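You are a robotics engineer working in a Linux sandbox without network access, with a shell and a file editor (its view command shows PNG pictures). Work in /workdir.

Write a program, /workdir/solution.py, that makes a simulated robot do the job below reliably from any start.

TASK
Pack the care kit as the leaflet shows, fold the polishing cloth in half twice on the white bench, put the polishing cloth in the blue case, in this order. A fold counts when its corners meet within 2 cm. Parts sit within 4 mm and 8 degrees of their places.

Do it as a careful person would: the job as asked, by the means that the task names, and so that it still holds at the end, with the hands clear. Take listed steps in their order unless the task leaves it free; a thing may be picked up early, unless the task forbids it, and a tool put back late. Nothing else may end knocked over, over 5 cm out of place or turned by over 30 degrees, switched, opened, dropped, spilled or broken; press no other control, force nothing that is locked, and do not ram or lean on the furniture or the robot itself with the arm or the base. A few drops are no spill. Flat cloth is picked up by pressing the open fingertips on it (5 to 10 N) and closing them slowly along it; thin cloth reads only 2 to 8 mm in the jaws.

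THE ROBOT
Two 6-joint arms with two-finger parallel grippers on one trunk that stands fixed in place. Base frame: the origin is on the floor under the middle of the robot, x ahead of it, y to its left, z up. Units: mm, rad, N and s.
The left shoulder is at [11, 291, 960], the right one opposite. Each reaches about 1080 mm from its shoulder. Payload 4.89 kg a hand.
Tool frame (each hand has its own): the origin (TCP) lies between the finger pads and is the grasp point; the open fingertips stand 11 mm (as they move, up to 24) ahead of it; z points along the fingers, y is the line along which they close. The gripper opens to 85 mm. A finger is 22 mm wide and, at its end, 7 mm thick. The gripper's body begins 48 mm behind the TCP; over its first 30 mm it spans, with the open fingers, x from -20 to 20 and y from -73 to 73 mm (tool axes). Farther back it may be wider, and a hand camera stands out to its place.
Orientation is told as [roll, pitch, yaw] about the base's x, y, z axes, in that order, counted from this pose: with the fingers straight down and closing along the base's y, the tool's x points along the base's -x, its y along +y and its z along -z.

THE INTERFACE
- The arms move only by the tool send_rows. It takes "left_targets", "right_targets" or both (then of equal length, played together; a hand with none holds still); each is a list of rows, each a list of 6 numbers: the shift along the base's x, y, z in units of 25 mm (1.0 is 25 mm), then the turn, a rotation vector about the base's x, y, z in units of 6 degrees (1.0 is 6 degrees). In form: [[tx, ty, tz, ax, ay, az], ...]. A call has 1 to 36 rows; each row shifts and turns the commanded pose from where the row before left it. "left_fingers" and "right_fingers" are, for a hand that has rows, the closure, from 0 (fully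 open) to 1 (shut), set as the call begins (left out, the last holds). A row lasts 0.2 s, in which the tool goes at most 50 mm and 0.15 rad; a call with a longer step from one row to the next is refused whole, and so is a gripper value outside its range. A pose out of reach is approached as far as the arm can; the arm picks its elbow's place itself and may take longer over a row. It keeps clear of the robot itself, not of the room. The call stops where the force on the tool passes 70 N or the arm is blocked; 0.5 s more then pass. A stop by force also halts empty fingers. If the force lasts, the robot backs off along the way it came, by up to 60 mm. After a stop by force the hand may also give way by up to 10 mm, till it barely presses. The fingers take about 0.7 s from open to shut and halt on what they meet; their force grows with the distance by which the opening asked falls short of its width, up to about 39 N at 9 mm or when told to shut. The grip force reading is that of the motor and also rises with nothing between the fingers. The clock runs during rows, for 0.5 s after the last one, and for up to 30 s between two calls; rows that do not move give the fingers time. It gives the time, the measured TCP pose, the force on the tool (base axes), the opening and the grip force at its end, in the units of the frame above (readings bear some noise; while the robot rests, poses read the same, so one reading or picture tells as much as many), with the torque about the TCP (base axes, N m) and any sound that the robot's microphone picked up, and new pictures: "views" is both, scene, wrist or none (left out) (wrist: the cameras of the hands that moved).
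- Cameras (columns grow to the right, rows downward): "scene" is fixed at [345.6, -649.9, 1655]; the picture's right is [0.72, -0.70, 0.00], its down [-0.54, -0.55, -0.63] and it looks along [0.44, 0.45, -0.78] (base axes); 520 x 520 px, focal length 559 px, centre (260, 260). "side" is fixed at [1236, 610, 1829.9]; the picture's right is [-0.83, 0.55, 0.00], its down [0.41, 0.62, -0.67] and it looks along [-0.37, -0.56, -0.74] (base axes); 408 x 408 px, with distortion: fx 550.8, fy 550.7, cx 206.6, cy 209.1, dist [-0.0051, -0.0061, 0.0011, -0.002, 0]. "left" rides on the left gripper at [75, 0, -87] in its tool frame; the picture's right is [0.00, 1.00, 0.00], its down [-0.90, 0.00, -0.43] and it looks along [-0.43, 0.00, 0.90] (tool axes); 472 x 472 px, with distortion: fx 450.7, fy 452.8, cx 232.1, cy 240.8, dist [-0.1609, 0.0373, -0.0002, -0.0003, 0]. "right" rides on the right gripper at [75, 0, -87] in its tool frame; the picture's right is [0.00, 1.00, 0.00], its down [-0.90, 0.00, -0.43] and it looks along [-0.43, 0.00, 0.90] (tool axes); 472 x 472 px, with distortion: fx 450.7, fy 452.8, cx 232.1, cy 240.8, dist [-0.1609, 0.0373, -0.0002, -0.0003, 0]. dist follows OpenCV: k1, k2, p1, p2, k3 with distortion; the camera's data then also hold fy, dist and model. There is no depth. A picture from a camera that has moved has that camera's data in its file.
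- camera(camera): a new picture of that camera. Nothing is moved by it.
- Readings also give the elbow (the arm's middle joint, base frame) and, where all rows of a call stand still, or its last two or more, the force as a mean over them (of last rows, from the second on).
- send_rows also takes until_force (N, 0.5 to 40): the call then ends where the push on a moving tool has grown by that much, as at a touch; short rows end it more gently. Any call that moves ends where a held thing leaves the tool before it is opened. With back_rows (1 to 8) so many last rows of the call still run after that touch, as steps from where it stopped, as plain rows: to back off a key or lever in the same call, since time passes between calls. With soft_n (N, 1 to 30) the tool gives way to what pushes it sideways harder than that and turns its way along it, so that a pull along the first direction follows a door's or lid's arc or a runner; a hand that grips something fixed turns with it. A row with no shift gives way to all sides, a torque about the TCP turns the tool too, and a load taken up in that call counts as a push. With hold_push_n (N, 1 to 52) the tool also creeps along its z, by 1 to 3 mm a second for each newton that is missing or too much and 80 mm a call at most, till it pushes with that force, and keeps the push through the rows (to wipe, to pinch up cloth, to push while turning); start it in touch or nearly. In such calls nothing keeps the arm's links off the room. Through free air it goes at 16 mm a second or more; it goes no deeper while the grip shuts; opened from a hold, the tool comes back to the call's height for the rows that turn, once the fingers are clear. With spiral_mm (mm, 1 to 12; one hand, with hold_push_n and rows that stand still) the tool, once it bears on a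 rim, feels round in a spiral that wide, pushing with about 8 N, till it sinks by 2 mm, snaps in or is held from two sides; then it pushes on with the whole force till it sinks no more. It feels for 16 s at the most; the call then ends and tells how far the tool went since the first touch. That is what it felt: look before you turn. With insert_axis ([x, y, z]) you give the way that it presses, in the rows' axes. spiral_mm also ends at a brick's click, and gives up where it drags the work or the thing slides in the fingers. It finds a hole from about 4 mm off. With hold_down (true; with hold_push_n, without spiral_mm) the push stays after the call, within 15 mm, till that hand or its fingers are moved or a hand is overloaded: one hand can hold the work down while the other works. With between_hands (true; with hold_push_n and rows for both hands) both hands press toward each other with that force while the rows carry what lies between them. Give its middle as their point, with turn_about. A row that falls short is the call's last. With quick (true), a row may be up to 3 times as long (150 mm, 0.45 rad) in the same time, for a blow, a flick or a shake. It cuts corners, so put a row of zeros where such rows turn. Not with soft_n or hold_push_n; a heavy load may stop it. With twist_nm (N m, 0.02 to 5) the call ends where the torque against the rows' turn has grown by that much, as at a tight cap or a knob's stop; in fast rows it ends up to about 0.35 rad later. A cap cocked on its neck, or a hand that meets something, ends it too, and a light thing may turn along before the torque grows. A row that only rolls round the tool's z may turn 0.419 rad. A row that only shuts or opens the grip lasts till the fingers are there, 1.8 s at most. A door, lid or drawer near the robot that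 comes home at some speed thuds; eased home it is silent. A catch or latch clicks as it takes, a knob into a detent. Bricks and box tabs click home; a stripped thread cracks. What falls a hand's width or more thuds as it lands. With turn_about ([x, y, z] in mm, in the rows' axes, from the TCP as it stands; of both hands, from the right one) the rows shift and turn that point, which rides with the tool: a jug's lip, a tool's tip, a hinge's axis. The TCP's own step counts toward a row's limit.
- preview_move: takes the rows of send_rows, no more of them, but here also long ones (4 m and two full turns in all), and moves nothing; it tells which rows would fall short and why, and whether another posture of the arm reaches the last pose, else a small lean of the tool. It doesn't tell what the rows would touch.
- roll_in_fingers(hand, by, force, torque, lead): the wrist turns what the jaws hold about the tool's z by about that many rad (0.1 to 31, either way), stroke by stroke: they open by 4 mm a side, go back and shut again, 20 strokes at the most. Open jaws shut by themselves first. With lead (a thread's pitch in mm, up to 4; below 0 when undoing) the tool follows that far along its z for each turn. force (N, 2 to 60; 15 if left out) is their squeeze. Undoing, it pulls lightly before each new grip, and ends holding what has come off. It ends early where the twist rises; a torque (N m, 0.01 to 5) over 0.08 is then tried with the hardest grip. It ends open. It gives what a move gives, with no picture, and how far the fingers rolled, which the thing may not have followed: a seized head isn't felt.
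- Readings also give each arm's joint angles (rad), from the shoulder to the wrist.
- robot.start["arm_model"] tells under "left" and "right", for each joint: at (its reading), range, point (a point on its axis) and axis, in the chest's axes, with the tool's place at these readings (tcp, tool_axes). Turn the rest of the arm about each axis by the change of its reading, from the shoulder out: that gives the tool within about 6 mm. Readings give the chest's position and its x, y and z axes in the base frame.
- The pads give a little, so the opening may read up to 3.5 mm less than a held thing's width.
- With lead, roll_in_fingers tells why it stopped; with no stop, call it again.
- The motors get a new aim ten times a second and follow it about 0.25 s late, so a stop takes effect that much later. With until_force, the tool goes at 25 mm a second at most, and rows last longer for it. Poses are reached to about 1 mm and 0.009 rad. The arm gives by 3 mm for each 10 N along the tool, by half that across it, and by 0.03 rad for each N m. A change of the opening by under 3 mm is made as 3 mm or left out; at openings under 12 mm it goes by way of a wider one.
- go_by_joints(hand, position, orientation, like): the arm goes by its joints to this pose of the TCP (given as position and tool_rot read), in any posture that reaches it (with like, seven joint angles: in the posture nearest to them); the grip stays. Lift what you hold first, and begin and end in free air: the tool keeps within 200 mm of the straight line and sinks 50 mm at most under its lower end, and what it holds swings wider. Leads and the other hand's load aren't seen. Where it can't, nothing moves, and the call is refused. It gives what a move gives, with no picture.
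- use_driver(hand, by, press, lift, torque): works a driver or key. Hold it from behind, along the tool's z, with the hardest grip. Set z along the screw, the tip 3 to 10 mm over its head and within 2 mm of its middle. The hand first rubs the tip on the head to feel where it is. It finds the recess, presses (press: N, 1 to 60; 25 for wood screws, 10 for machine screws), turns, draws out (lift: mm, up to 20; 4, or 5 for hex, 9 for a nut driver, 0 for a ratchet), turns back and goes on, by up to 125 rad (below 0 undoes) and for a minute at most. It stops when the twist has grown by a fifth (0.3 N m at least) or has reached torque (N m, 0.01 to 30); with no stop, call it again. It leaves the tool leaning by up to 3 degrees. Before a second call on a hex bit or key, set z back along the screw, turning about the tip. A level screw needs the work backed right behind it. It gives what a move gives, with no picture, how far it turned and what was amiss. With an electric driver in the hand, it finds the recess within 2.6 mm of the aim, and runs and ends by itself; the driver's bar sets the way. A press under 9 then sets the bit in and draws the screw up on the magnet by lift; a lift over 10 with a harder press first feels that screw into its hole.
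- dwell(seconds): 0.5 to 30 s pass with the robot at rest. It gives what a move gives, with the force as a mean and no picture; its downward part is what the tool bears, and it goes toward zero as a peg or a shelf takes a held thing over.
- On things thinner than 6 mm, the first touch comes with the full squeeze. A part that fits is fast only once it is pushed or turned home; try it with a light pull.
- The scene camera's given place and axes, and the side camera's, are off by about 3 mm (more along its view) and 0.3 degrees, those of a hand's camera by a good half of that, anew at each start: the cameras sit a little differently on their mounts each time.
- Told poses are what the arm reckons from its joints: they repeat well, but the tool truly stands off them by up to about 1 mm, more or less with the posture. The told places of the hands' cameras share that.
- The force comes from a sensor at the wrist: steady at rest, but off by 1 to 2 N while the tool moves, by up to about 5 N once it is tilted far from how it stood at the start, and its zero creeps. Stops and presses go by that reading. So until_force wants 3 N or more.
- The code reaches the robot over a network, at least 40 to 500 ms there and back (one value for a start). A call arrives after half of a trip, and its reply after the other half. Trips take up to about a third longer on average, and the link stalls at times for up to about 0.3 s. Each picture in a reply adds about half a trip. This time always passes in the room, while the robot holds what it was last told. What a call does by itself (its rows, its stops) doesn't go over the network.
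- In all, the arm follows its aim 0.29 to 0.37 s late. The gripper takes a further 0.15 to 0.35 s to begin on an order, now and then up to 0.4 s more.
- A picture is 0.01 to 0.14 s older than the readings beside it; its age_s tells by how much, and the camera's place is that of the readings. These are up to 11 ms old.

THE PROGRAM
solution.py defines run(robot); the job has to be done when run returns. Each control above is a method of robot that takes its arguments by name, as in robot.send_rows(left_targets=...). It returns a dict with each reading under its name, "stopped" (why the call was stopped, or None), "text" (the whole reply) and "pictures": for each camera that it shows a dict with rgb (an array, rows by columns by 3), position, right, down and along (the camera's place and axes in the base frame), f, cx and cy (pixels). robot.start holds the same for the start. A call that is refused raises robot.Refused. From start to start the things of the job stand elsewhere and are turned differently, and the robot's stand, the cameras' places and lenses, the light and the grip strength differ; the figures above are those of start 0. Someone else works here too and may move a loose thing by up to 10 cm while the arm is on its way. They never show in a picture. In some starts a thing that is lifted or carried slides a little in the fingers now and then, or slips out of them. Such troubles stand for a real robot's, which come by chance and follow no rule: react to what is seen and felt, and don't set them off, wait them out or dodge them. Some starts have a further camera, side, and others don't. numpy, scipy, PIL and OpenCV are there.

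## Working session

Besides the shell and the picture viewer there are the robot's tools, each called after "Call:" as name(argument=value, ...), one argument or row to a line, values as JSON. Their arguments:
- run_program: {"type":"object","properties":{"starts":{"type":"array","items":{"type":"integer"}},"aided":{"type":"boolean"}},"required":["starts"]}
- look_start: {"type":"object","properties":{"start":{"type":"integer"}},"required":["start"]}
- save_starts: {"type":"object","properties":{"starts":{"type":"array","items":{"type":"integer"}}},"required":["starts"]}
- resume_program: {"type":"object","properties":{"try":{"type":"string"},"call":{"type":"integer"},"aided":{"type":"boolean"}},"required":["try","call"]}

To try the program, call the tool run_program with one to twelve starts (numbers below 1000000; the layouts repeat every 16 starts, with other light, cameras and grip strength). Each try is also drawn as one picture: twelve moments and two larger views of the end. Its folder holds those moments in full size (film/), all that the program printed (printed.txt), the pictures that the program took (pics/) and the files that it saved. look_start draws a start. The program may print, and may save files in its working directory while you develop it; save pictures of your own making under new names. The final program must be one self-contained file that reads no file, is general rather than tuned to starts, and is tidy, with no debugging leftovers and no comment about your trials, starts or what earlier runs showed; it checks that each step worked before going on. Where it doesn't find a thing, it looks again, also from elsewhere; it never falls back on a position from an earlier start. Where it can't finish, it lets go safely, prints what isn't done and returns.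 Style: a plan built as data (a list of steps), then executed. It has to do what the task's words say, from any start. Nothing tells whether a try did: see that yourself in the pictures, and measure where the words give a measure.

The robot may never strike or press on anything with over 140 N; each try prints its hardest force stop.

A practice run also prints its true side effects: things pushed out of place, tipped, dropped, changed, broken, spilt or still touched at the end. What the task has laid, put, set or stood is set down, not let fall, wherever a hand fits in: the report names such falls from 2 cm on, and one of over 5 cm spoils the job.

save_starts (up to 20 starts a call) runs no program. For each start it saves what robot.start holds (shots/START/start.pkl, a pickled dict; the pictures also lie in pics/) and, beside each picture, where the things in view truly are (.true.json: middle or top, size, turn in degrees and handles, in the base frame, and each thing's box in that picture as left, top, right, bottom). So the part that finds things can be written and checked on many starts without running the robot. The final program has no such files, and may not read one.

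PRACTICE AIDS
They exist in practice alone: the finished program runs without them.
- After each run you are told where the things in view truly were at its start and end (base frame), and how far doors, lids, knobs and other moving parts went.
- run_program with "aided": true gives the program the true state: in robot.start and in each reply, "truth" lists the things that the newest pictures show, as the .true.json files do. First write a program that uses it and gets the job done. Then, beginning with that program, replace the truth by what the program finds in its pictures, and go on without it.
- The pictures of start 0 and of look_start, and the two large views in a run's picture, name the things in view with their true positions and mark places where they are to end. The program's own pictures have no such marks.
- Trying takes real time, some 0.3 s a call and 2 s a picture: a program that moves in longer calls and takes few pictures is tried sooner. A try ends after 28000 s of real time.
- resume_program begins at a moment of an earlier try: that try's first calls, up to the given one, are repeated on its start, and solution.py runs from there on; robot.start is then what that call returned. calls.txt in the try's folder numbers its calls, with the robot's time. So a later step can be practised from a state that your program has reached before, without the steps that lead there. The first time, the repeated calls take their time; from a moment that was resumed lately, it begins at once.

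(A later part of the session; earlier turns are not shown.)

```bash
cd /workdir && cat src/a_base.py && cat x_common.py dev.py e21.py mk.sh logs.sh
```

```text
import math
from dataclasses import dataclass, replace
from functools import lru_cache

import cv2
import numpy as np
from scipy import ndimage
from scipy.optimize import least_squares
from scipy.spatial.transform import Rotation

HANDS = ("left", "right")
UP = np.array([0.0, 0.0, 1.0])
TOOL_DOWN = np.diag([-1.0, 1.0, -1.0])
CAMERA_AT = np.array([75.0, 0.0, -87.0])
CAMERA_PITCH = math.atan2(0.43, 0.90)
MAX_OPENING = 85.0


class Trouble(Exception):
    """A step that could not be done."""


# ---------------------------------------------------------------- geometry

def unit(v):
    return np.asarray(v, float) / np.linalg.norm(v)


def dist(a, b):
    return float(np.linalg.norm(np.asarray(a, float) - np.asarray(b, float)))


def heading(angle):
    return np.array([math.cos(angle), math.sin(angle)])


def bearing(v):
    return math.atan2(v[1], v[0])


def wrap(angle, period=2 * math.pi):
    return (angle + period / 2) % period - period / 2


def at(xy, z):
    return np.array([xy[0], xy[1], z], float)


def turn(vector):
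    return Rotation.from_rotvec(vector).as_matrix()


def turn_between(a, b):
    return Rotation.from_matrix(b @ a.T).as_rotvec()


def tool(yaw=0.0, lean=0.0, towards=None):
    """Tool axes: fingers down, turned by yaw, their tips swung by lean towards a bearing."""
    towards = yaw if towards is None else towards
    return turn(lean * at(heading(towards - math.pi / 2), 0)) @ turn(yaw * UP) @ TOOL_DOWN


def tilt_and_yaw(axes):
    """Splits tool axes into a turn about the vertical and the tilt that follows it."""
    sideways = np.cross(-UP, axes[:, 2])
    tilt = sideways * math.atan2(np.linalg.norm(sideways), -axes[2, 2]) / max(np.linalg.norm(sideways), 1e-12)
    return tilt, bearing(-(turn(-tilt) @ axes)[:, 0])


def aimed(target, distance, yaw, lean):
    """The tool pose at which its camera looks at a point from a distance."""
    axes = tool(yaw, lean)
    sight = axes @ [-math.sin(CAMERA_PITCH), 0, math.cos(CAMERA_PITCH)]
    return np.asarray(target, float) - sight * distance - axes @ CAMERA_AT, axes


@dataclass
class Frame:
    """Axes on the bench: an origin and the bearing of their x."""
    xy: np.ndarray
    yaw: float

    def place(self, x, y):
        return self.xy + np.multiply.outer(x, heading(self.yaw)) + np.multiply.outer(y, heading(self.yaw + math.pi / 2))

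    def local(self, xy):
        offset = np.asarray(xy)[..., :2] - self.xy
        return np.stack([offset @ heading(self.yaw), offset @ heading(self.yaw + math.pi / 2)], -1)


# ---------------------------------------------------------------- arms

class Reach:
    """Closed-form joint angles of one arm in its working posture (elbow up)."""

    def __init__(self, model, chest):
        points = np.array(model["point"], float)
        self.mirror = np.diag([1.0, -np.sign(points[0, 1]), 1.0])
        self.base = self.mirror @ (points[0] + chest)
        axis = np.array(model["axis"][1], float)
        flat = lambda v: np.linalg.norm(v - (v @ axis) * axis)
        self.upper = flat(points[3] - points[1])
        self.fore = flat(points[4] - points[3])
        self.offset = abs((points[5] - points[0]) @ axis)
        along = np.array(model["axis"][6], float)
        link = points[6] - points[5]
        self.wrist = np.linalg.norm(link - (link @ along) * along)
        self.hand = abs((np.array(model["tcp"]) - points[5]) @ along)
        self.roll_limit = model["range"][6][1]

    def joints(self, p, axes):
        """Spare reach in mm, wrist bend and wrist roll at a pose."""
        x, z = self.mirror @ axes[:, 0], self.mirror @ axes[:, 2]
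        w = self.mirror @ p - self.hand * z - self.base
        radius = math.hypot(w[0], w[1])
        if radius < 2 * self.offset:
            return -1e3, 0.0, 0.0
        swing = bearing(w) - math.asin(self.offset / radius)
        side = at(heading(swing + math.pi / 2), 0)
        link = unit(np.cross(z, side))
        span = np.linalg.norm(w - self.offset * side - self.wrist * link)
        spare = min(self.upper + self.fore - span, span - 200.0)
        roll = math.atan2(np.cross(link, -x) @ z, link @ -x)
        return spare, math.asin(np.clip(side @ z, -1, 1)), roll

    def outward(self, xy):
        """The bearing of a place as seen from the arm's base."""
        return bearing(np.asarray(xy)[:2] - (self.mirror @ self.base)[:2])

    def slack(self, p, axes):
        """Above zero where the pose is reached with room to spare (about mm)."""
        spare, bend, roll = self.joints(np.asarray(p, float), axes)
        return min(spare - 6.0, 300 * (1.15 - abs(bend)), 300 * (self.roll_limit - 0.08 - abs(roll)))


class Rig:
    """The robot, with the poses that its hands were last sent to."""

    def __init__(self, robot):
        self.robot = robot
        self.reply = robot.start
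        chest = np.array(robot.start["chest position"], float)
        self.reach = {h: Reach(robot.start["arm_model"][h], chest) for h in HANDS}
        self.aim = {h: self.pose(h) for h in HANDS}

    def pose(self, hand):
        rpy = self.reply[hand + "_tool_rot"]
        return (np.array(self.reply[hand + "_position"], float),
                Rotation.from_euler("xyz", rpy).as_matrix() @ TOOL_DOWN)

    def opening(self, hand):
        return float(self.reply[hand + "_gripper_width"])

    def force(self, hand):
        return np.array(self.reply[hand + "_force"], float)

    def rows(self, hand, path):
        """The steps from the hand's aim through a list of poses, in the robot's units."""
        return [[float(v) for v in (*((p - was) / 25), *(np.degrees(turn_between(was_axes, axes)) / 6))]
                for (was, was_axes), (p, axes) in zip([self.aim[hand]] + path, path)]

    def reaches(self, stages):
        """Whether the hands could go through these stages, each a pose for every hand."""
        call = {hand + "_targets": self.rows(hand, [stage[hand] for stage in stages]) for hand in stages[0]}
        return "fall short" not in self.robot.preview_move(**call)["text"]

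    def send(self, paths, openings=None, **options):
        """Plays poses, one a row, for one or both hands. Tells whether all were reached."""
        count = max(len(path) for path in paths.values())
        paths = {h: list(path) + [path[-1]] * (count - len(path)) for h, path in paths.items()}
        for first in range(0, count, 36):
            call = dict(options)
            for hand, path in paths.items():
                call[hand + "_targets"] = self.rows(hand, path[first:first + 36])
                self.aim[hand] = path[first:first + 36][-1]
                if openings and hand in openings and first == 0:
                    call[hand + "_fingers"] = float(np.clip(1 - openings[hand] / MAX_OPENING, 0, 1))
            self.reply = self.robot.send_rows(**call)
            astray = any(dist(self.pose(h)[0], self.aim[h][0]) > 8 for h in paths)
            if self.reply["stopped"] or astray or "hold_push_n" in options:
                for hand in paths:
                    self.aim[hand] = self.pose(hand)
                if self.reply["stopped"] or "hold_push_n" not in options:
                    return False
        return True

    def sweep(self, hand, start, end):
        """The pose as a function of the way from 0 to 1, turning the way round that the wrist allows."""
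        (tilt0, yaw0), (tilt1, yaw1) = tilt_and_yaw(start[1]), tilt_and_yaw(end[1])
        short = wrap(yaw1 - yaw0)

        def way(swing):
            return lambda t: (start[0] + t * (end[0] - start[0]),
                              turn(tilt0 + t * (tilt1 - tilt0)) @ turn((yaw0 + t * swing) * UP) @ TOOL_DOWN)

        rolls = [self.reach[hand].joints(*way(short)(t))[2] for t in np.linspace(0, 1, 7)]
        swing = short if np.abs(np.diff(rolls)).max() < math.pi else short - math.copysign(2 * math.pi, short)
        return way(swing), abs(swing) + dist(tilt0, tilt1)

    def glide(self, goals, step=45.0, openings=None, **options):
        """Moves one or both hands along straight lines, so that they arrive together."""
        goals = {h: (np.asarray(p, float), self.aim[h][1] if axes is None else axes) for h, (p, axes) in goals.items()}
        ways = {h: self.sweep(h, self.aim[h], goals[h]) for h in goals}
        count = max(math.ceil(max(dist(goals[h][0], self.aim[h][0]) / step, ways[h][1] / 0.14, 0.5)) for h in goals)
        return self.send({h: [ways[h][0](k / count) for k in range(1, count + 1)] for h in goals}, openings, **options)

    def trace(self, poses, keys, step=15.0):
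        """Plays the poses that a function gives along straight lines between keys, which are its arguments."""
        keys, paths = np.array(keys, float), {}
        for a, b in zip(keys, keys[1:]):
            start, end = poses(*a), poses(*b)
            count = max(math.ceil(max(dist(start[h][0], end[h][0]) / step,
                                      np.linalg.norm(turn_between(start[h][1], end[h][1])) / 0.1, 0.5)) for h in start)
            for k in range(1, count + 1):
                for hand, pose in poses(*(a + (b - a) * k / count)).items():
                    paths.setdefault(hand, []).append(pose)
        return self.send(paths)

    def move(self, hand, p, axes=None, step=45.0, opening=None, **options):
        return self.glide({hand: (p, axes)}, step, None if opening is None else {hand: opening}, **options)

    def shift(self, hand, by, step=45.0, **options):
        return self.move(hand, self.aim[hand][0] + by, None, step, **options)

    def stay(self, hands, rows=1, openings=None, **options):
        return self.send({h: [self.aim[h]] * rows for h in hands}, openings, **options)
def C3(rig, tag, fresh=True):
    r = rig.robot.camera(camera='scene') if fresh else rig.reply
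    c = corners(r)
    if c is None: dbg(tag, None); return
    rel = (c[1:] - c[0]).astype(int).tolist(); T = truth(r)['polishing cloth']
    dbg(tag, str(c[0].astype(int).tolist()), str(rel).replace(' ', ''), 'd01 %.0f d23 %.0f d03 %.0f d12 %.0f ALL %.0f open %.2f top %d' % (dist(c[0], c[1]), dist(c[2], c[3]), dist(c[0], c[3]), dist(c[1], c[2]), max(dist(a, b) for a in c for b in c), T['lies_open'], T['top_z'])); return c
def keep(im, tag):
    im = cv2.resize(np.ascontiguousarray(im), (472, 472)); cv2.putText(im, tag, (5, 465), 0, 0.8, (255, 255, 0), 2); SHOTS.append(im); dump(4)
def look(cell, h, tag=''):
    v = cell.look(h); keep(cell.rig.reply['pictures'][h]['rgb'][::-1, ::-1], tag); return v
def zoom(cell, p, tag, cam='scene', half=260):
    pic = cell.rig.robot.camera(camera=cam)['pictures'][cam]; v = View(pic)
    u, w = v.project(np.array(p, float)); s = half * v.scale(np.array(p, float))
    M = np.array([[236 / s, 0, 236 - u * 236 / s], [0, 236 / s, 236 - w * 236 / s]])
    keep(cv2.warpAffine(pic['rgb'], M, (472, 472), flags=cv2.INTER_CUBIC), tag)
def top(cell, h, xy, tag, d=400):
    v = cell.look_at(h, at(xy, BENCH), d, 0, -0.25, 85); keep(cell.rig.reply['pictures'][h]['rgb'][::-1, ::-1], tag); C3(cell.rig, tag, False); return v
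S = {'left': 1, 'right': -1}
def tips(xy, z, R, ahead=24): return at(xy, BENCH + z) - ahead * R[:, 2], R
def play(rig, poses, keys, step=15):
    paths = {}
    for a, b in zip(keys, keys[1:]):
        a, b = np.array(a, float), np.array(b, float)
        A, B = poses(*a), poses(*b)
        n = max(1, math.ceil(max(max(dist(A[h][0], B[h][0]) / step, np.linalg.norm(turn_between(A[h][1], B[h][1])) / 0.1) for h in A)))
        for k in range(1, n + 1):
            for h, pose in poses(*(a + (b - a) * k / n)).items(): paths.setdefault(h, []).append(pose)
    if not rig.send(paths):
        dbg('SHORT', rig.reply['stopped'], keys[-1], *[(h, rig.pose(h)[0], paths[h][-1][0]) for h in paths]); raise Trouble('short')
def bar(x, y, phi, W, z):
    return {h: tips(np.array([x, y]) + S[h] * W * heading(phi), z, tool(phi + (np.pi if h == 'left' else 0))) for h in HANDS}
def flat(p, s, d):
    R = tool(0, np.pi / 2 - p); x = np.cos(s) * R[:, 0] + np.sin(s) * np.array([0, d, 0])
    return np.c_[x, np.cross(R[:, 2], x), R[:, 2]]
import traceback
def run(robot):
    try: trial(robot)
    except Exception as e: dbg('TROUBLE', str(e) if isinstance(e, Trouble) else traceback.format_exc()[-500:])
q = np.pi / 2
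def preview(rig, paths):
    call = {}
    for h, poses in paths.items():
        rows = []; was = rig.aim[h]
        for p, R in poses:
            rows.append([float(v) for v in (*((p - was[0]) / 25), *(np.degrees(turn_between(was[1], R)) / 6))]); was = (p, R)
        call[h + '_targets'] = rows
    r = rig.robot.preview_move(**call); return r['text'] if 'text' in r else r
def bar1(x, y, phi, W, z):
    return {h: tips(np.array([x, y]) + S[h] * W * heading(phi), z, tool(phi)) for h in HANDS}
def side_tool(h, lean, splay=0.12, cam=1):
    R = tool(-S[h] * q * cam, lean, 0.0)
    return R @ turn([0, -splay * cam, 0])
def OFF(rig, tag):
    c = corners(rig.robot.camera(camera='scene'))
    dbg(tag, 'c0-c3', str((c[0] - c[3]).astype(int)), 'c1-c2', str((c[1] - c[2]).astype(int)), 'c1', str(c[1].astype(int))); return c
import pickle, json
def truth(reply):
    return {t['name']: t for t in reply.get('truth', [])}
def show(rig, tag='', hands=HANDS):
    r = rig.reply
    print(tag, 't=%.1f' % r['time_s'], r['stopped'] or '', *[f"{h[0]}: p{r[h+'_position']} err{np.round(rig.pose(h)[0]-rig.aim[h][0],1).tolist()} rerr{np.round(turn_between(rig.aim[h][1],rig.pose(h)[1]),3).tolist()} F{r[h+'_force']} w{r[h+'_gripper_width']} g{r[h+'_gripper_force']}" for h in hands])
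SHOTS = []
def dump(cols=4, name='sheet.png'):
    ims = SHOTS + [SHOTS[0] * 0] * (-len(SHOTS) % cols)
    cv2.imwrite(name, np.vstack([np.hstack(ims[i:i + cols]) for i in range(0, len(ims), cols)])[:, :, ::-1])
def corners(r):
    c = truth(r).get('polishing cloth')
    return None if c is None else np.array(c['own_corners'])
ARM_MODEL = {'left': {'at': [0.36495, 0.47368, 0.0, 1.31144, 1.7853, 1.5708, 0.3646], 'range': [[-2.96706, 2.96706], [-1.65806, 1.95477], [0.0, 0.0], [0.03491, 2.86234], [-1.15192, 4.76475], [-2.96706, 2.96706], [-3.05433, 3.05433]], 'point': [[60.0, 420.0, 0.0], [10.7, 291.1, 0.0], [10.7, 291.1, 0.0], [238.6, 344.3, 378.2], [596.4, 207.5, 294.8], [551.1, 88.9, 294.8], [644.5, 53.2, 194.9]], 'axis': [[0.0, 0.0, -1.0], [0.3569, 0.9341, 0.0], [0.0, 0.0, 0.0], [0.3569, 0.9341, 0.0], [-0.3569, -0.9341, 0.0], [0.9341, -0.3569, 0.0001], [-0.0001, 0.0, 1.0]], 'slides': [False, False, False, False, False, False, False], 'tcp': [644.5, 53.2, 52.8], 'tool_axes': [[-1.0, 0.0004, -0.0001], [0.0004, 1.0, 0.0], [0.0001, 0.0, -1.0]]}, 'right': {'at': [-0.33249, -0.18797, 0.0, 2.15967, 1.97135, 1.57132, -0.33301], 'range': [[-2.96706, 2.96706], [-1.65806, 1.95477], [0.0, 0.0], [0.03491, 2.86234], [-1.15192, 4.76475], [-2.96706, 2.96706], [-3.05433, 3.05433]], 'point': [[60.0, -420.0, 0.0], [105.1, -289.6, 0.0], [105.1, -289.6, 0.0], [-12.8, -387.5, 417.5], [328.4, -505.3, 264.6], [369.8, -385.2, 264.6], [464.3, -417.9, 164.5]], 'axis': [[0.0, 0.0, 1.0], [0.3265, 0.9452, 0.0], [0.0, 0.0, 0.0], [0.3265, 0.9452, 0.0], [-0.3265, -0.9452, 0.0], [-0.9452, 0.3265, 0.0003], [-0.0004, -0.0005, -1.0]], 'slides': [False, False, False, False, False, False, False], 'tcp': [464.3, -418.0, 22.5], 'tool_axes': [[-1.0, -0.0004, 0.0004], [-0.0004, 1.0, -0.0005], [-0.0004, -0.0005,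 -1.0]]}}

def resumed(robot):
    if 'arm_model' not in robot.start: robot.start['arm_model'] = ARM_MODEL
    if 'chest position' not in robot.start:
        keep = dict(robot.start); robot.start.update(robot.dwell(seconds=0.5))
    return Rig(robot)
np.set_printoptions(precision=2, suppress=True, linewidth=200)
LOG = []
def fmt(x):
    if isinstance(x, (float, np.floating)): return '%.2f' % x if abs(x) < 10 else '%.1f' % x
    if isinstance(x, (np.ndarray, tuple, list)): return '[' + ' '.join(fmt(y) for y in x) + ']'
    if isinstance(x, dict): return '{' + ' '.join(f'{k}:{fmt(v)}' for k, v in x.items()) + '}'
    return str(x)
def dbg(*a):
    LOG.append(' '.join(fmt(x) for x in a))
    open('log.txt', 'a').write(LOG[-1] + '\n')
def dev_truth(cell, part):
    dbg('   truth', str(truth(cell.rig.robot.camera(camera='scene')).get(part.name)))
HELD = []
def dev_held(cell, part, grip, view):
    t = truth(cell.rig.reply).get(part.name)
    if t:
        held = grip.part_at(cell.rig.pose(PACKER))
        dbg('   truly held off', np.array(t['centre']) - held.foot - held.axes[:, 2] * t['size'][2] / 2, 'tilt', t['tilt'])
    HELD.append((part.name, cell.rig.reply['pictures'][PACKER], cell.white[PACKER], cell.mount[PACKER], cell.rig.pose(PACKER), cell.rig.opening(PACKER), grip.foot, grip.axes, t))
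    pickle.dump(HELD, open('held.pkl', 'wb'))
def trial(robot):
    global SKEWS, BIAS, REL, OFFY, OVER, DRAG, WIDE, PUSH
    resumed(robot); cell = Cell(robot); rig = cell.rig
    rig.glide({h: (PARKED[h], tool()) for h in HANDS})
    r = robot.camera(camera='scene'); T0 = truth(r); edge = T0['white bench']['top'][0] - 357
    cc = T0['care case']; cell.case = Case(np.array(cc['centre'][:2]), np.radians(cc['yaw']))
    skew, DRAG, OFFY, WIDE, PUSH = {815: (45, 0, 0, 46, 5), 700: (60, 20, 0, 36, 5), 771: (45, 20, 15, 58, 5), 740: (30, 0, 15, 36, 3), 656: (80, 0, 15, 46, 7), 787: (45, 20, 0, 46, 3), 750: (30, 0, 0, 58, 7)}[int(cc['centre'][0])]
    SKEWS = [s for s in (80, 60, 45, 30, 15, 0) if s <= skew]; BIAS = np.array([1, -3]); REL = 0.8; OVER = 14; dbg('variant', skew, DRAG, OFFY, WIDE, PUSH)
    find_edge(cell); dbg('edge', cell.edge.xy[0] - edge, cell.edge.yaw * 100)
    fold_once(cell); fold_again(cell); stow_cloth(cell)
#!/bin/bash
(cat src/[a-e]_*.py dev.py x_common.py; grep -v '^exec(COMMON)' $1) > solution.py; python3 -m py_compile solution.py; date
#!/bin/bash
for d in runs/$1_*; do echo "== $d"; grep -E "${2:-.}" $d/log.txt; done
```

```bash
cd /workdir && cat src/b_view.py src/d_pack.py
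```

```text
# ---------------------------------------------------------------- pictures

HUES = {"red": (2, 13), "amber": (35, 14), "yellow": (43, 13), "green": (140, 30),
        "cyan": (199, 12), "blue": (221, 11)}


def ramp(value, zero, one):
    return np.clip((value - zero) / (one - zero), 0, 1)


def grid(xs, ys, z):
    x, y = np.meshgrid(xs, ys, indexing="ij")
    return np.dstack([x, y, np.full(x.shape, float(z))])


def ring(radius, z, sides=36):
    angles = (np.arange(sides) + 0.5) * 2 * math.pi / sides
    return np.c_[radius * np.cos(angles), radius * np.sin(angles), np.full(sides, float(z))]


def bench_colour(picture):
    """The colour of the pale bench, by which a camera's cast is taken out."""
    pixels = np.asarray(picture["rgb"], np.float32)[::4, ::4].reshape(-1, 3)
    tint = np.ptp(pixels, axis=1) / (pixels.max(1) + 1)
    pale = pixels[tint <= max(0.25, tint.min())]
    return np.median(pale[pale.sum(1) >= 0.75 * np.percentile(pale.sum(1), 90)], 0)


class View:
    """One picture with its camera; mount is a small correction (shift, turn) in the camera's axes."""

    def __init__(self, picture, white=None, mount=np.zeros(6)):
        own = bench_colour(picture)
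        white = own if white is None else white * np.clip(own.sum() / white.sum(), 0.7, 1.3)
        self.rgb = np.float32(picture["rgb"] / white)
        u, _, vt = np.linalg.svd(np.array([picture[k] for k in ("right", "down", "along")], float).T)
        self.told = np.array(picture["position"], float), u @ vt
        self.focal = np.array([picture["f"], picture.get("fy", picture["f"])], float)
        self.centre = np.array([picture["cx"], picture["cy"]], float) - 0.5
        self.lens = np.array(picture.get("dist", [0.0] * 5), float)
        self.clear = np.ones(self.rgb.shape[:2], np.float32)
        self.maps = {}
        self.remount(mount)

    def remount(self, mount):
        self.position = self.told[0] + self.told[1] @ mount[:3]
        self.axes = self.told[1] @ turn(mount[3:])

    def hide(self, points, margin=3):
        """Marks the pixels that a convex body covers."""
        outline = cv2.convexHull(np.int32(np.round(self.project(points))))
        cv2.fillConvexPoly(self.clear, outline, 0.0)
        cv2.polylines(self.clear, [outline], True, 0.0, 2 * margin + 1)

    def hide_fingers(self, p, axes, opening):
        for side in (-1, 1):
            for block in finger_blocks(opening):
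                self.hide(p + (block * [1, side, 1]) @ axes.T)

    def shows(self, point):
        return self.sample(self.clear, np.array([[point]]))[0, 0] > 0.99

    def colour(self, name):
        """For each pixel, how far it has a named colour (0 to 1)."""
        if not self.maps:
            hue, saturation, value = cv2.split(cv2.cvtColor(cv2.GaussianBlur(self.rgb, (0, 0), 0.7), cv2.COLOR_RGB2HSV))
            vivid = ramp(saturation, 0.12, 0.62) * ramp(saturation * value, 0.04, 0.12)
            for key, (middle, width) in HUES.items():
                self.maps[key] = vivid * ramp(np.abs(wrap(hue - middle, 360)), width + 2, width - 2)
            self.maps["cloth"] = ramp(saturation, 0.18, 0.42) * ramp(value, 0.1, 0.25) * ramp(np.abs(hue - 26), 22, 18)
            self.maps["black"] = ramp(value, 0.6, 0.22) * ramp(saturation * value, 0.16, 0.08)
            self.maps["pale"] = ramp(self.rgb.min(-1), 0.25, 0.7) * ramp(saturation, 0.5, 0.15)
        return self.maps[name]

    def project(self, points):
        """Pixels of base-frame points; far outside the picture for those that can't be seen."""
        local = (np.asarray(points, float) - self.position) @ self.axes
        depth = np.maximum(local[..., 2], 1e-3)
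        x, y = np.clip(local[..., 0] / depth, -1.2, 1.2), np.clip(local[..., 1] / depth, -1.2, 1.2)
        k1, k2, p1, p2, k3 = self.lens
        r2 = x * x + y * y
        radial = 1 + r2 * (k1 + r2 * (k2 + r2 * k3))
        bent = np.stack([x * radial + 2 * p1 * x * y + p2 * (r2 + 2 * x * x),
                         y * radial + p1 * (r2 + 2 * y * y) + 2 * p2 * x * y], -1)
        return np.where(local[..., 2:] > 1, bent * self.focal + self.centre, -1e3)

    def rays(self, pixels):
        """Directions through pixels, in the camera's axes."""
        matrix = np.array([[self.focal[0], 0, self.centre[0]], [0, self.focal[1], self.centre[1]], [0, 0, 1]])
        flat = cv2.undistortPointsIter(np.asarray(pixels, float).reshape(-1, 1, 2), matrix, self.lens, None, None,
                                       (cv2.TERM_CRITERIA_COUNT, 20, 0)).reshape(-1, 2)
        return np.c_[flat, np.ones(len(flat))]

    def meet(self, rays, z):
        """Where rays in the camera's axes meet the level z."""
        rays = rays @ self.axes.T
        return self.position[:2] + rays[:, :2] * ((z - self.position[2]) / rays[:, 2])[:, None]

    def locate(self, pixel, z):
        return self.meet(self.rays([pixel]), z)[0]

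    def sample(self, image, points):
        """Values of an image of this view at a 2-D array of base-frame points; 0 outside it."""
        pixels = self.project(points).astype(np.float32)
        return cv2.remap(np.asarray(image, np.float32), pixels[..., 0], pixels[..., 1], cv2.INTER_LINEAR)

    def scale(self, point):
        """Pixels to the millimetre at a point."""
        return self.focal[0] / max((np.asarray(point) - self.position) @ self.axes[:, 2], 1.0)


def tip_ahead(opening):
    """How far the fingertips stand ahead of the TCP."""
    return float(np.interp(opening, [0, 20, 35, 52, 70, 85], [24.0, 24.0, 23.0, 20.5, 16.0, 11.0]))


def finger_blocks(opening):
    """Corners of the pad and of the links of the finger on the tool's +y side."""
    inner, tip = opening / 2, tip_ahead(opening)
    pad = [(x, y, z) for x in (-11, 11) for y, z in
           ((inner, tip), (inner + 7, tip), (inner + 9, tip - 38), (inner, tip - 38))]
    links = [(x, y, z) for x in (-14, 14) for y, z in
             ((inner + 3, tip - 36), (inner + 24, tip - 44), (inner + 30, -52), (inner / 3, -52))]
    return np.array(pad, float), np.array(links, float)


# ---------------------------------------------------------------- what the robot knows

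PACKER = "right"
TRAVEL = BENCH + 135
PARKED = {"left": np.array([400.0, 450.0, 1050.0]), "right": np.array([400.0, -480.0, 1050.0])}
LOOKOUTS = [(380, -430, 0.12), (360, -130, 0.12), (640, -110, 0.05), (660, -400, 0.0)]
FURTHER_LOOKOUTS = [(330, -280, -0.1), (520, -640, 0.0), (560, -260, 0.2), (480, 80, 0.05)]


class Cell:
    """The robot and what it has seen of the bench so far."""

    def __init__(self, robot):
        self.rig = Rig(robot)
        self.white = {}
        self.mount = {hand: np.zeros(6) for hand in HANDS}
        self.case = None
        self.edge = None
        self.parts = {}
        self.packed = []

    def look(self, camera):
        if camera in HANDS:
            self.rig.stay([camera], views="wrist")
            picture = self.rig.reply["pictures"][camera]
        else:
            picture = self.rig.robot.camera(camera=camera)["pictures"][camera]
        white = self.white.setdefault(camera, bench_colour(picture))
        view = View(picture, white, self.mount.get(camera, np.zeros(6)))
        if camera in HANDS:
            view.hide_fingers(*self.rig.pose(camera), self.rig.opening(camera))
        return view

    def travel(self, hand, p, axes, opening=None):
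        """Goes to a pose over the top of everything on the bench."""
        rig = self.rig
        if rig.aim[hand][0][2] < TRAVEL - 1:
            rig.move(hand, at(rig.aim[hand][0], TRAVEL))
        arrived = rig.move(hand, at(p, max(p[2], TRAVEL)), axes, opening=opening)
        return arrived and (p[2] >= TRAVEL or rig.move(hand, p, axes))

    def look_at(self, hand, target, distance, yaw=0.0, lean=0.0, opening=None):
        """A picture of a point; yaw counts from the outward direction, and the hand leans to reach."""
        reach = self.rig.reach[hand]
        for more in np.arange(0, 0.9, 0.1):
            p, axes = aimed(target, distance + 100 * more, reach.outward(target) + yaw, lean + more)
            if min(reach.slack(p, axes), reach.slack(at(p, max(p[2], TRAVEL)), axes)) > 0:
                break
            yaw *= 0.8
        self.travel(hand, p, axes, opening)
        return self.look(hand)

    def ground(self, xy):
        """The height of what lies under points: the bench, or the case's floor, insert or rim."""
        local = self.case.local(xy)
        outside = (np.abs(local) - CASE_HALF).max(-1)
        return np.select([outside > 0, outside > -5, local[..., 1] > INSERT_FROM], [BENCH, CASE_RIM, INSERT_TOP], CASE_FLOOR)

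    def seat(self, part):
        return Sighting(at(self.case.hole(part), CASE_FLOOR), turn(self.case.yaw * UP))

    def others(self, part):
        return [(other, self.seat(other) if other in self.packed else self.parts[other])
                for other in KIT if other is not part and (other in self.packed or other in self.parts)]

    def empty_holes(self):
        return [part for part in KIT if part not in self.packed]


def hide_part(view, part, sighting):
    for z0, r0, z1, r1, _, _ in part.bands:
        view.hide(sighting.foot + np.vstack([ring(r0 + 1, z0), ring(r1 + 1, z1)]) @ sighting.axes.T, 1)


def best_sighting(cell, views, part):
    """The place of a loose part on which the pictures agree best; None if they don't show it."""
    best = Sighting(None, None, 0.5)
    for view in views:
        for found in upright_sightings(view, part):
            if cell.ground(found.foot) > BENCH and part.colours == ["black"] and found.score < 0.75:
                continue
            elsewhere = [fit_part(other, part, found, 8.0, 4.0).score for other in views
                         if other is not view and other.shows(found.foot + UP * part.height / 2)]
            found.score = 0.6 * found.score + 0.4 * max(elsewhere, default=0.5)
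            best = max(best, found, key=lambda sighting: sighting.score)
    return best if best.foot is not None else None


def survey(cell, wanted):
    """Looks over the bench for the case and the loose parts, from more places if one is missing."""
    views = []
    for lookouts in (LOOKOUTS, FURTHER_LOOKOUTS):
        for x, y, lean in lookouts:
            cell.travel(PACKER, np.array([x, y, BENCH + 360.0]), tool(0, lean), MAX_OPENING)
            views.append(cell.look(PACKER))
        case = find_case(views)
        if case is None:
            continue
        if cell.case is None or dist(case.xy, cell.case.xy) > 12 or abs(wrap(case.yaw - cell.case.yaw)) > 0.08:
            cell.case = case
        found = {part: best_sighting(cell, views, part) for part in cell.empty_holes()}
        cell.parts = {part: sighting for part, sighting in found.items() if sighting}
        if all(part in cell.parts for part in wanted):
            break
    if cell.case is None:
        raise Trouble("the blue case was not found")


def calibrate(cell):
    """Looks at the row of holes from all round, for its exact place and for the camera's mount."""
    for _ in range(3):
        middle = at(cell.case.place(0, HOLE_ROW), INSERT_TOP)
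        views = [cell.look_at(PACKER, middle, distance, yaw, lean) for yaw, distance, lean in
                 ((-1.5, 300, -0.1), (-1.5, 215, 0), (0, 215, 0), (1.5, 215, 0), (1.5, 300, -0.1))]
        result = calibrate_mount(views, cell.case)
        if result:
            cell.mount[PACKER], cell.case = result
            return
        survey(cell, [])
    raise Trouble("the holes of the case were not found")


def follow_case(cell):
    """Finds the case anew, near where it was."""
    for yaw in (0.0, 0.9, -0.9):
        rough = find_case([cell.look_at(PACKER, at(cell.case.xy, BENCH), 480, yaw, -0.2)])
        if rough is None:
            continue
        holes = cell.empty_holes() or KIT
        view = cell.look_at(PACKER, at(rough.hole(holes[len(holes) // 2]), INSERT_TOP), 260, yaw, -0.2)
        case, support = fit_case(view, rough, holes)
        if support > 0.5:
            cell.case = case
            return
    raise Trouble("the blue case was lost from sight")


# ---------------------------------------------------------------- holding a part

@dataclass
class Grip:
    """A held part's foot and axes in the tool frame."""
    foot: np.ndarray
    axes: np.ndarray

    @classmethod
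    def between(cls, pose, sighting):
        return cls(pose[1].T @ (sighting.foot - pose[0]), pose[1].T @ sighting.axes)

    def part_at(self, pose):
        return Sighting(pose[0] + pose[1] @ self.foot, pose[1] @ self.axes)

    def tool_for(self, sighting):
        axes = sighting.axes @ self.axes.T
        return sighting.foot - axes @ self.foot, axes


@lru_cache
def hand_points(opening):
    """Points on the fingers, the gripper's body and its camera, in the tool frame."""
    def box(*spans):
        return np.stack(np.meshgrid(*[np.linspace(a, b, n) for a, b, n in spans]), -1).reshape(-1, 3)

    inner, tip = opening / 2, tip_ahead(opening)
    finger = np.vstack([box((-11, 11, 5), (inner, inner + 8, 2), (tip - 36, tip, 5)),
                        box((-16, 16, 5), (inner + 3, inner + 26, 4), (-48, tip - 40, 3))])
    return np.vstack([finger, finger * [1, -1, 1], box((-36, 36, 7), (-36, 36, 7), (-110, -50, 2)),
                      box((-20, 20, 4), (-73, 73, 13), (-78, -48, 2)), box((40, 102, 6), (-26, 26, 5), (-115, -66, 3)),
                      box((-72, -40, 3), (-16, 16, 3), (-115, -70, 2))])


def clearance(cell, part, points):
    """The least gap between points and the bench, the case and the other parts."""
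    local = cell.case.local(points)
    outside = (np.abs(local) - CASE_HALF).max(-1)
    z = points[:, 2]
    gaps = [z - BENCH + 4, np.maximum(np.abs(outside + 2.5) - 2.5, z - CASE_RIM + 2), np.maximum(outside, z - CASE_FLOOR + 4),
            np.maximum(np.maximum(outside, INSERT_FROM - local[:, 1]), z - INSERT_TOP + 2)]
    for other, sighting in cell.others(part):
        own = (points - sighting.foot) @ sighting.axes
        gaps.append(np.maximum(np.hypot(own[:, 0], own[:, 1]) - other.radius,
                               np.abs(own[:, 2] - other.height / 2) - other.height / 2))
    return float(np.min(gaps))


def pose_cost(cell, part, pose, opening):
    """How awkward a pose of the packing hand is; infinite if out of reach or too close to something."""
    reach, (p, axes) = cell.rig.reach[PACKER], pose
    if min(reach.slack(p, axes), reach.slack(at(p, TRAVEL + 20), axes)) < 0:
        return math.inf
    gap = clearance(cell, part, p + hand_points(opening) @ axes.T)
    return math.inf if gap < 1.5 else 12 / gap + 0.25 * reach.joints(p, axes)[2] ** 2


def grasp_pose(part, sighting, yaw, lean):
    """The tool around an upright part, the lower edge of its fingertips at the part's grasp height."""
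    axes = tool(yaw, lean)
    height = part.tips + 11 * abs(math.sin(lean)) + 8 * math.cos(lean)
    return sighting.foot + UP * height - axes[:, 2] * (tip_ahead(part.width) - 8), axes


def turned_seats(cell, part):
    """The ways in which a part may sit in its hole, each with a price for straying from the leaflet."""
    seat = cell.seat(part)
    if part.hexagonal:
        turns = [(k * math.pi / 3, 0.0) for k in range(6)]
    elif part.symmetry == 1:
        turns = [(0.0, 0.0), (math.pi, 20.0)]
    else:
        turns = [(k * math.pi / 12, 0.0) for k in range(24)]
    return [(Sighting(seat.foot, turn(angle * UP) @ seat.axes), price) for angle, price in turns]


def best_placing(cell, part, grip, goals):
    """The cost and the goal of the easiest way to set a held part down."""
    return min(((price + pose_cost(cell, part, grip.tool_for(goal), part.width + 8), goal) for goal, price in goals),
               key=lambda option: option[0])


def plan_grasp(cell, part, sighting, goals):
    """The yaw, lean and opening with which to take an upright part to one of the goals; None if none will do."""
    yaws = sighting.yaw + (np.arange(6) * math.pi / 3 + math.pi / 6 if part.hexagonal else np.arange(24) * math.pi / 12)
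    for lean in (0.0, 0.12, 0.24, 0.36, 0.5):
        options = []
        for yaw in yaws:
            pose = grasp_pose(part, sighting, yaw, lean)
            cost, opening = min((pose_cost(cell, part, pose, part.width + spare) + price, part.width + spare)
                                for spare, price in ((18, 0.0), (10, 1.0)))
            if cost < math.inf:
                options.append((cost + best_placing(cell, part, Grip.between(pose, sighting), goals)[0], yaw, lean, opening))
        if options and min(options)[0] < math.inf:
            return min(options)[1:]
    return None


def approach_part(cell, part):
    """A close look at a loose part and its neighbours; searches for it if it is no longer there."""
    for attempt in range(4):
        if part in cell.parts:
            guess = cell.parts[part]
            view = cell.look_at(PACKER, guess.foot + UP * 15, 240, 0.0, 0.05, MAX_OPENING)
            close = refine_part(view, part, guess, 25.0)
            if close.score > 0.5:
                for other in cell.empty_holes():
                    near = [found for found in upright_sightings(view, other) if found.score > 0.65]
                    if near:
                        cell.parts[other] = max(near, key=lambda found: found.score)
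                cell.parts[part] = close
                return close
            del cell.parts[part]
            if attempt == 0:
                found = best_sighting(cell, [cell.look_at(PACKER, guess.foot, 420, yaw, 0.1) for yaw in (-0.4, 0.4)], part)
                if found:
                    cell.parts[part] = found
                    continue
        survey(cell, [part])
    raise Trouble(f"the {part.name} was not found")


def take(cell, part, sighting, yaw, lean, opening):
    """Closes the fingers on an upright part. Gives the grip, or None if the part was not where it had been."""
    rig = cell.rig
    rise = UP * (part.height - part.tips + 14)
    p, axes = grasp_pose(part, sighting, yaw, lean)
    cell.travel(PACKER, p + rise, axes, opening)
    close = refine_part(cell.look(PACKER), part, sighting, 6.0)
    dbg('pre', close.foot - sighting.foot, close.score, np.degrees(wrap(close.yaw - sighting.yaw, math.pi / 3)))
    if close.score < 0.45 or dist(close.foot, sighting.foot) > 5:
        return None
    if part.hexagonal:
        yaw += wrap(close.yaw - sighting.yaw, math.pi / 3)
    p, axes = grasp_pose(part, close, yaw, lean)
    rig.move(PACKER, p + rise * 0.8, axes)
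    if not rig.move(PACKER, p, axes, 5.0, until_force=6.0):
        rig.shift(PACKER, rise)
        return None
    last = fit_part(cell.look(PACKER), part, close, 5.0)
    dbg('at', last.foot - close.foot, last.score, rig.pose(PACKER)[0] - p)
    if last.score < 0.4 or dist(last.foot, close.foot) > 3:
        return None
    rig.stay([PACKER], 1, {PACKER: 0.0})
    dbg('width', rig.opening(PACKER) - part.width, rig.reply['right_gripper_force'], rig.force(PACKER))
    if not -4.5 < rig.opening(PACKER) - part.width < 1.5:
        rig.stay([PACKER], 1, {PACKER: opening})
        return None
    grip = Grip.between(rig.pose(PACKER), Sighting((last.foot + close.foot) / 2, close.axes))
    grip.foot[1] = 0.0
    return grip


def holds(cell, part):
    return cell.rig.opening(PACKER) > part.width - 8


def carry(cell, part, grip, goal, above):
    """Takes a held part, no higher than needed, to a height above a goal. Tells whether it is still held."""
    rig = cell.rig
    start, end = rig.aim[PACKER], grip.tool_for(goal)
    body = np.vstack([hand_points(part.width), grip.foot + ring(part.radius + 4, 0, 12) @ grip.axes.T])
    offset = start[0][2] - grip.part_at(start).foot[2]
    for level in np.arange(CASE_RIM + 14, BENCH + 130, 8.0):
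        ends = (at(start[0], level + offset), start[1]), (at(end[0], level + offset), end[1])
        way = rig.sweep(PACKER, *ends)[0]
        if all(clearance(cell, part, p + body @ axes.T) > 11 for p, axes in map(way, np.linspace(0, 1, 40))):
            break
    for p, axes in (*ends, (end[0] + UP * above, end[1])):
        rig.move(PACKER, p, axes, 30.0)
        if rig.reply['stopped']: dbg('carry', rig.reply['stopped'], rig.opening(PACKER))
        if not holds(cell, part):
            return False
    return True


def steer(cell, grip, foot):
    """Brings the foot of a held part to a point, trimming off what the arm falls short by."""
    rig = cell.rig
    for _ in range(2):
        error = foot - grip.part_at(rig.pose(PACKER)).foot
        if np.hypot(*error[:2]) < 0.6 and abs(error[2]) < 1.5:
            break
        rig.shift(PACKER, error, 15.0)


def review_grip(cell, part, grip):
    """Looks at the held part, which may have slid down in the fingers. Gives the grip and the picture."""
    view = cell.look(PACKER)
    pose = cell.rig.pose(PACKER)
    held = grip.part_at(pose)
    fits = [fit_part(view, part, Sighting(held.foot - UP * drop, held.axes), 4.0, 3.0) for drop in np.arange(-4, 26)]
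    seen = max(fits, key=lambda fit: fit.score - 0.1 * dist(fit.foot[:2], held.foot[:2]))
    dbg('held', seen.foot - held.foot, seen.score)
    if seen.score > 0.35 and abs(seen.foot[2] - held.foot[2]) > 1.5:
        grip = Grip.between(pose, Sighting(at(held.foot, seen.foot[2]), held.axes))
    for other, sighting in cell.others(part) + [(part, grip.part_at(pose))]:
        hide_part(view, other, sighting)
    return grip, view


def insert(cell, part, grip):
    """Takes a held part to its hole and lowers it in. Tells whether it stands on the case's floor."""
    rig = cell.rig
    depth = lambda: grip.part_at(rig.pose(PACKER)).foot[2] - CASE_FLOOR
    for attempt in range(4):
        cost, goal = best_placing(cell, part, grip, turned_seats(cell, part))
        if cost == math.inf or not carry(cell, part, grip, goal, INSERT_TOP - CASE_FLOOR + 28):
            return False
        grip, view = review_grip(cell, part, grip)
        dev_held(cell, part, grip, view)
        case, support = fit_case(view, cell.case, cell.empty_holes(), (4.0, 2.0))
        dbg('hole', case.hole(part) - cell.case.hole(part), support)
        if support > 0.3 or attempt > 1:
            steer(cell, grip, at(case.hole(part) if support > 0.3 else goal.foot, INSERT_TOP + 4))
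            rig.shift(PACKER, -UP * (depth() + 2), 2.5, until_force=4.0)
            dbg('down', depth(), bool(rig.reply['stopped']), rig.force(PACKER))
            if depth() > 3:
                grip, _ = review_grip(cell, part, grip)
            if depth() > 6:
                rig.stay([PACKER], 4, hold_push_n=8.0, spiral_mm=4.0, insert_axis=[0, 0, -1])
                dbg('spiral', depth())
            if depth() <= 6 or not holds(cell, part):
                return holds(cell, part)
            rig.shift(PACKER, UP * 25, 12.0)
        follow_case(cell)
    return False


def release(cell, part):
    rig = cell.rig
    rig.stay([PACKER], 1, {PACKER: part.width + 8})
    rig.shift(PACKER, UP * (part.height - part.tips + 12), 12.0)


def seated(cell, part, view):
    seat = cell.seat(part)
    seen = refine_part(view, part.sunk, seat, 6.0)
    dbg('seated', seen.foot - seat.foot, seen.score, np.degrees(wrap(seen.yaw - seat.yaw, math.pi / 3)))
    return seen.score > 0.4 and dist(seen.foot, seat.foot) < 3.5


def pack(cell, part):
    """Puts one part into its hole and checks that it sits there."""
    for _ in range(6):
        sighting = approach_part(cell, part)
        plan = plan_grasp(cell, part, sighting, turned_seats(cell, part))
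        dbg(part.name, sighting.foot, sighting.score, plan)
        if plan is None:
            raise Trouble("no grasp")
        grip = take(cell, part, sighting, *plan)
        if grip is None:
            continue
        if not insert(cell, part, grip):
            dbg('LOST', cell.rig.reply['stopped']); dev_truth(cell, part)
            continue
        release(cell, part)
        if seated(cell, part, cell.look(PACKER)) or True:
            cell.packed.append(part)
            return
    raise Trouble(f"the {part.name} is not in its hole")
```

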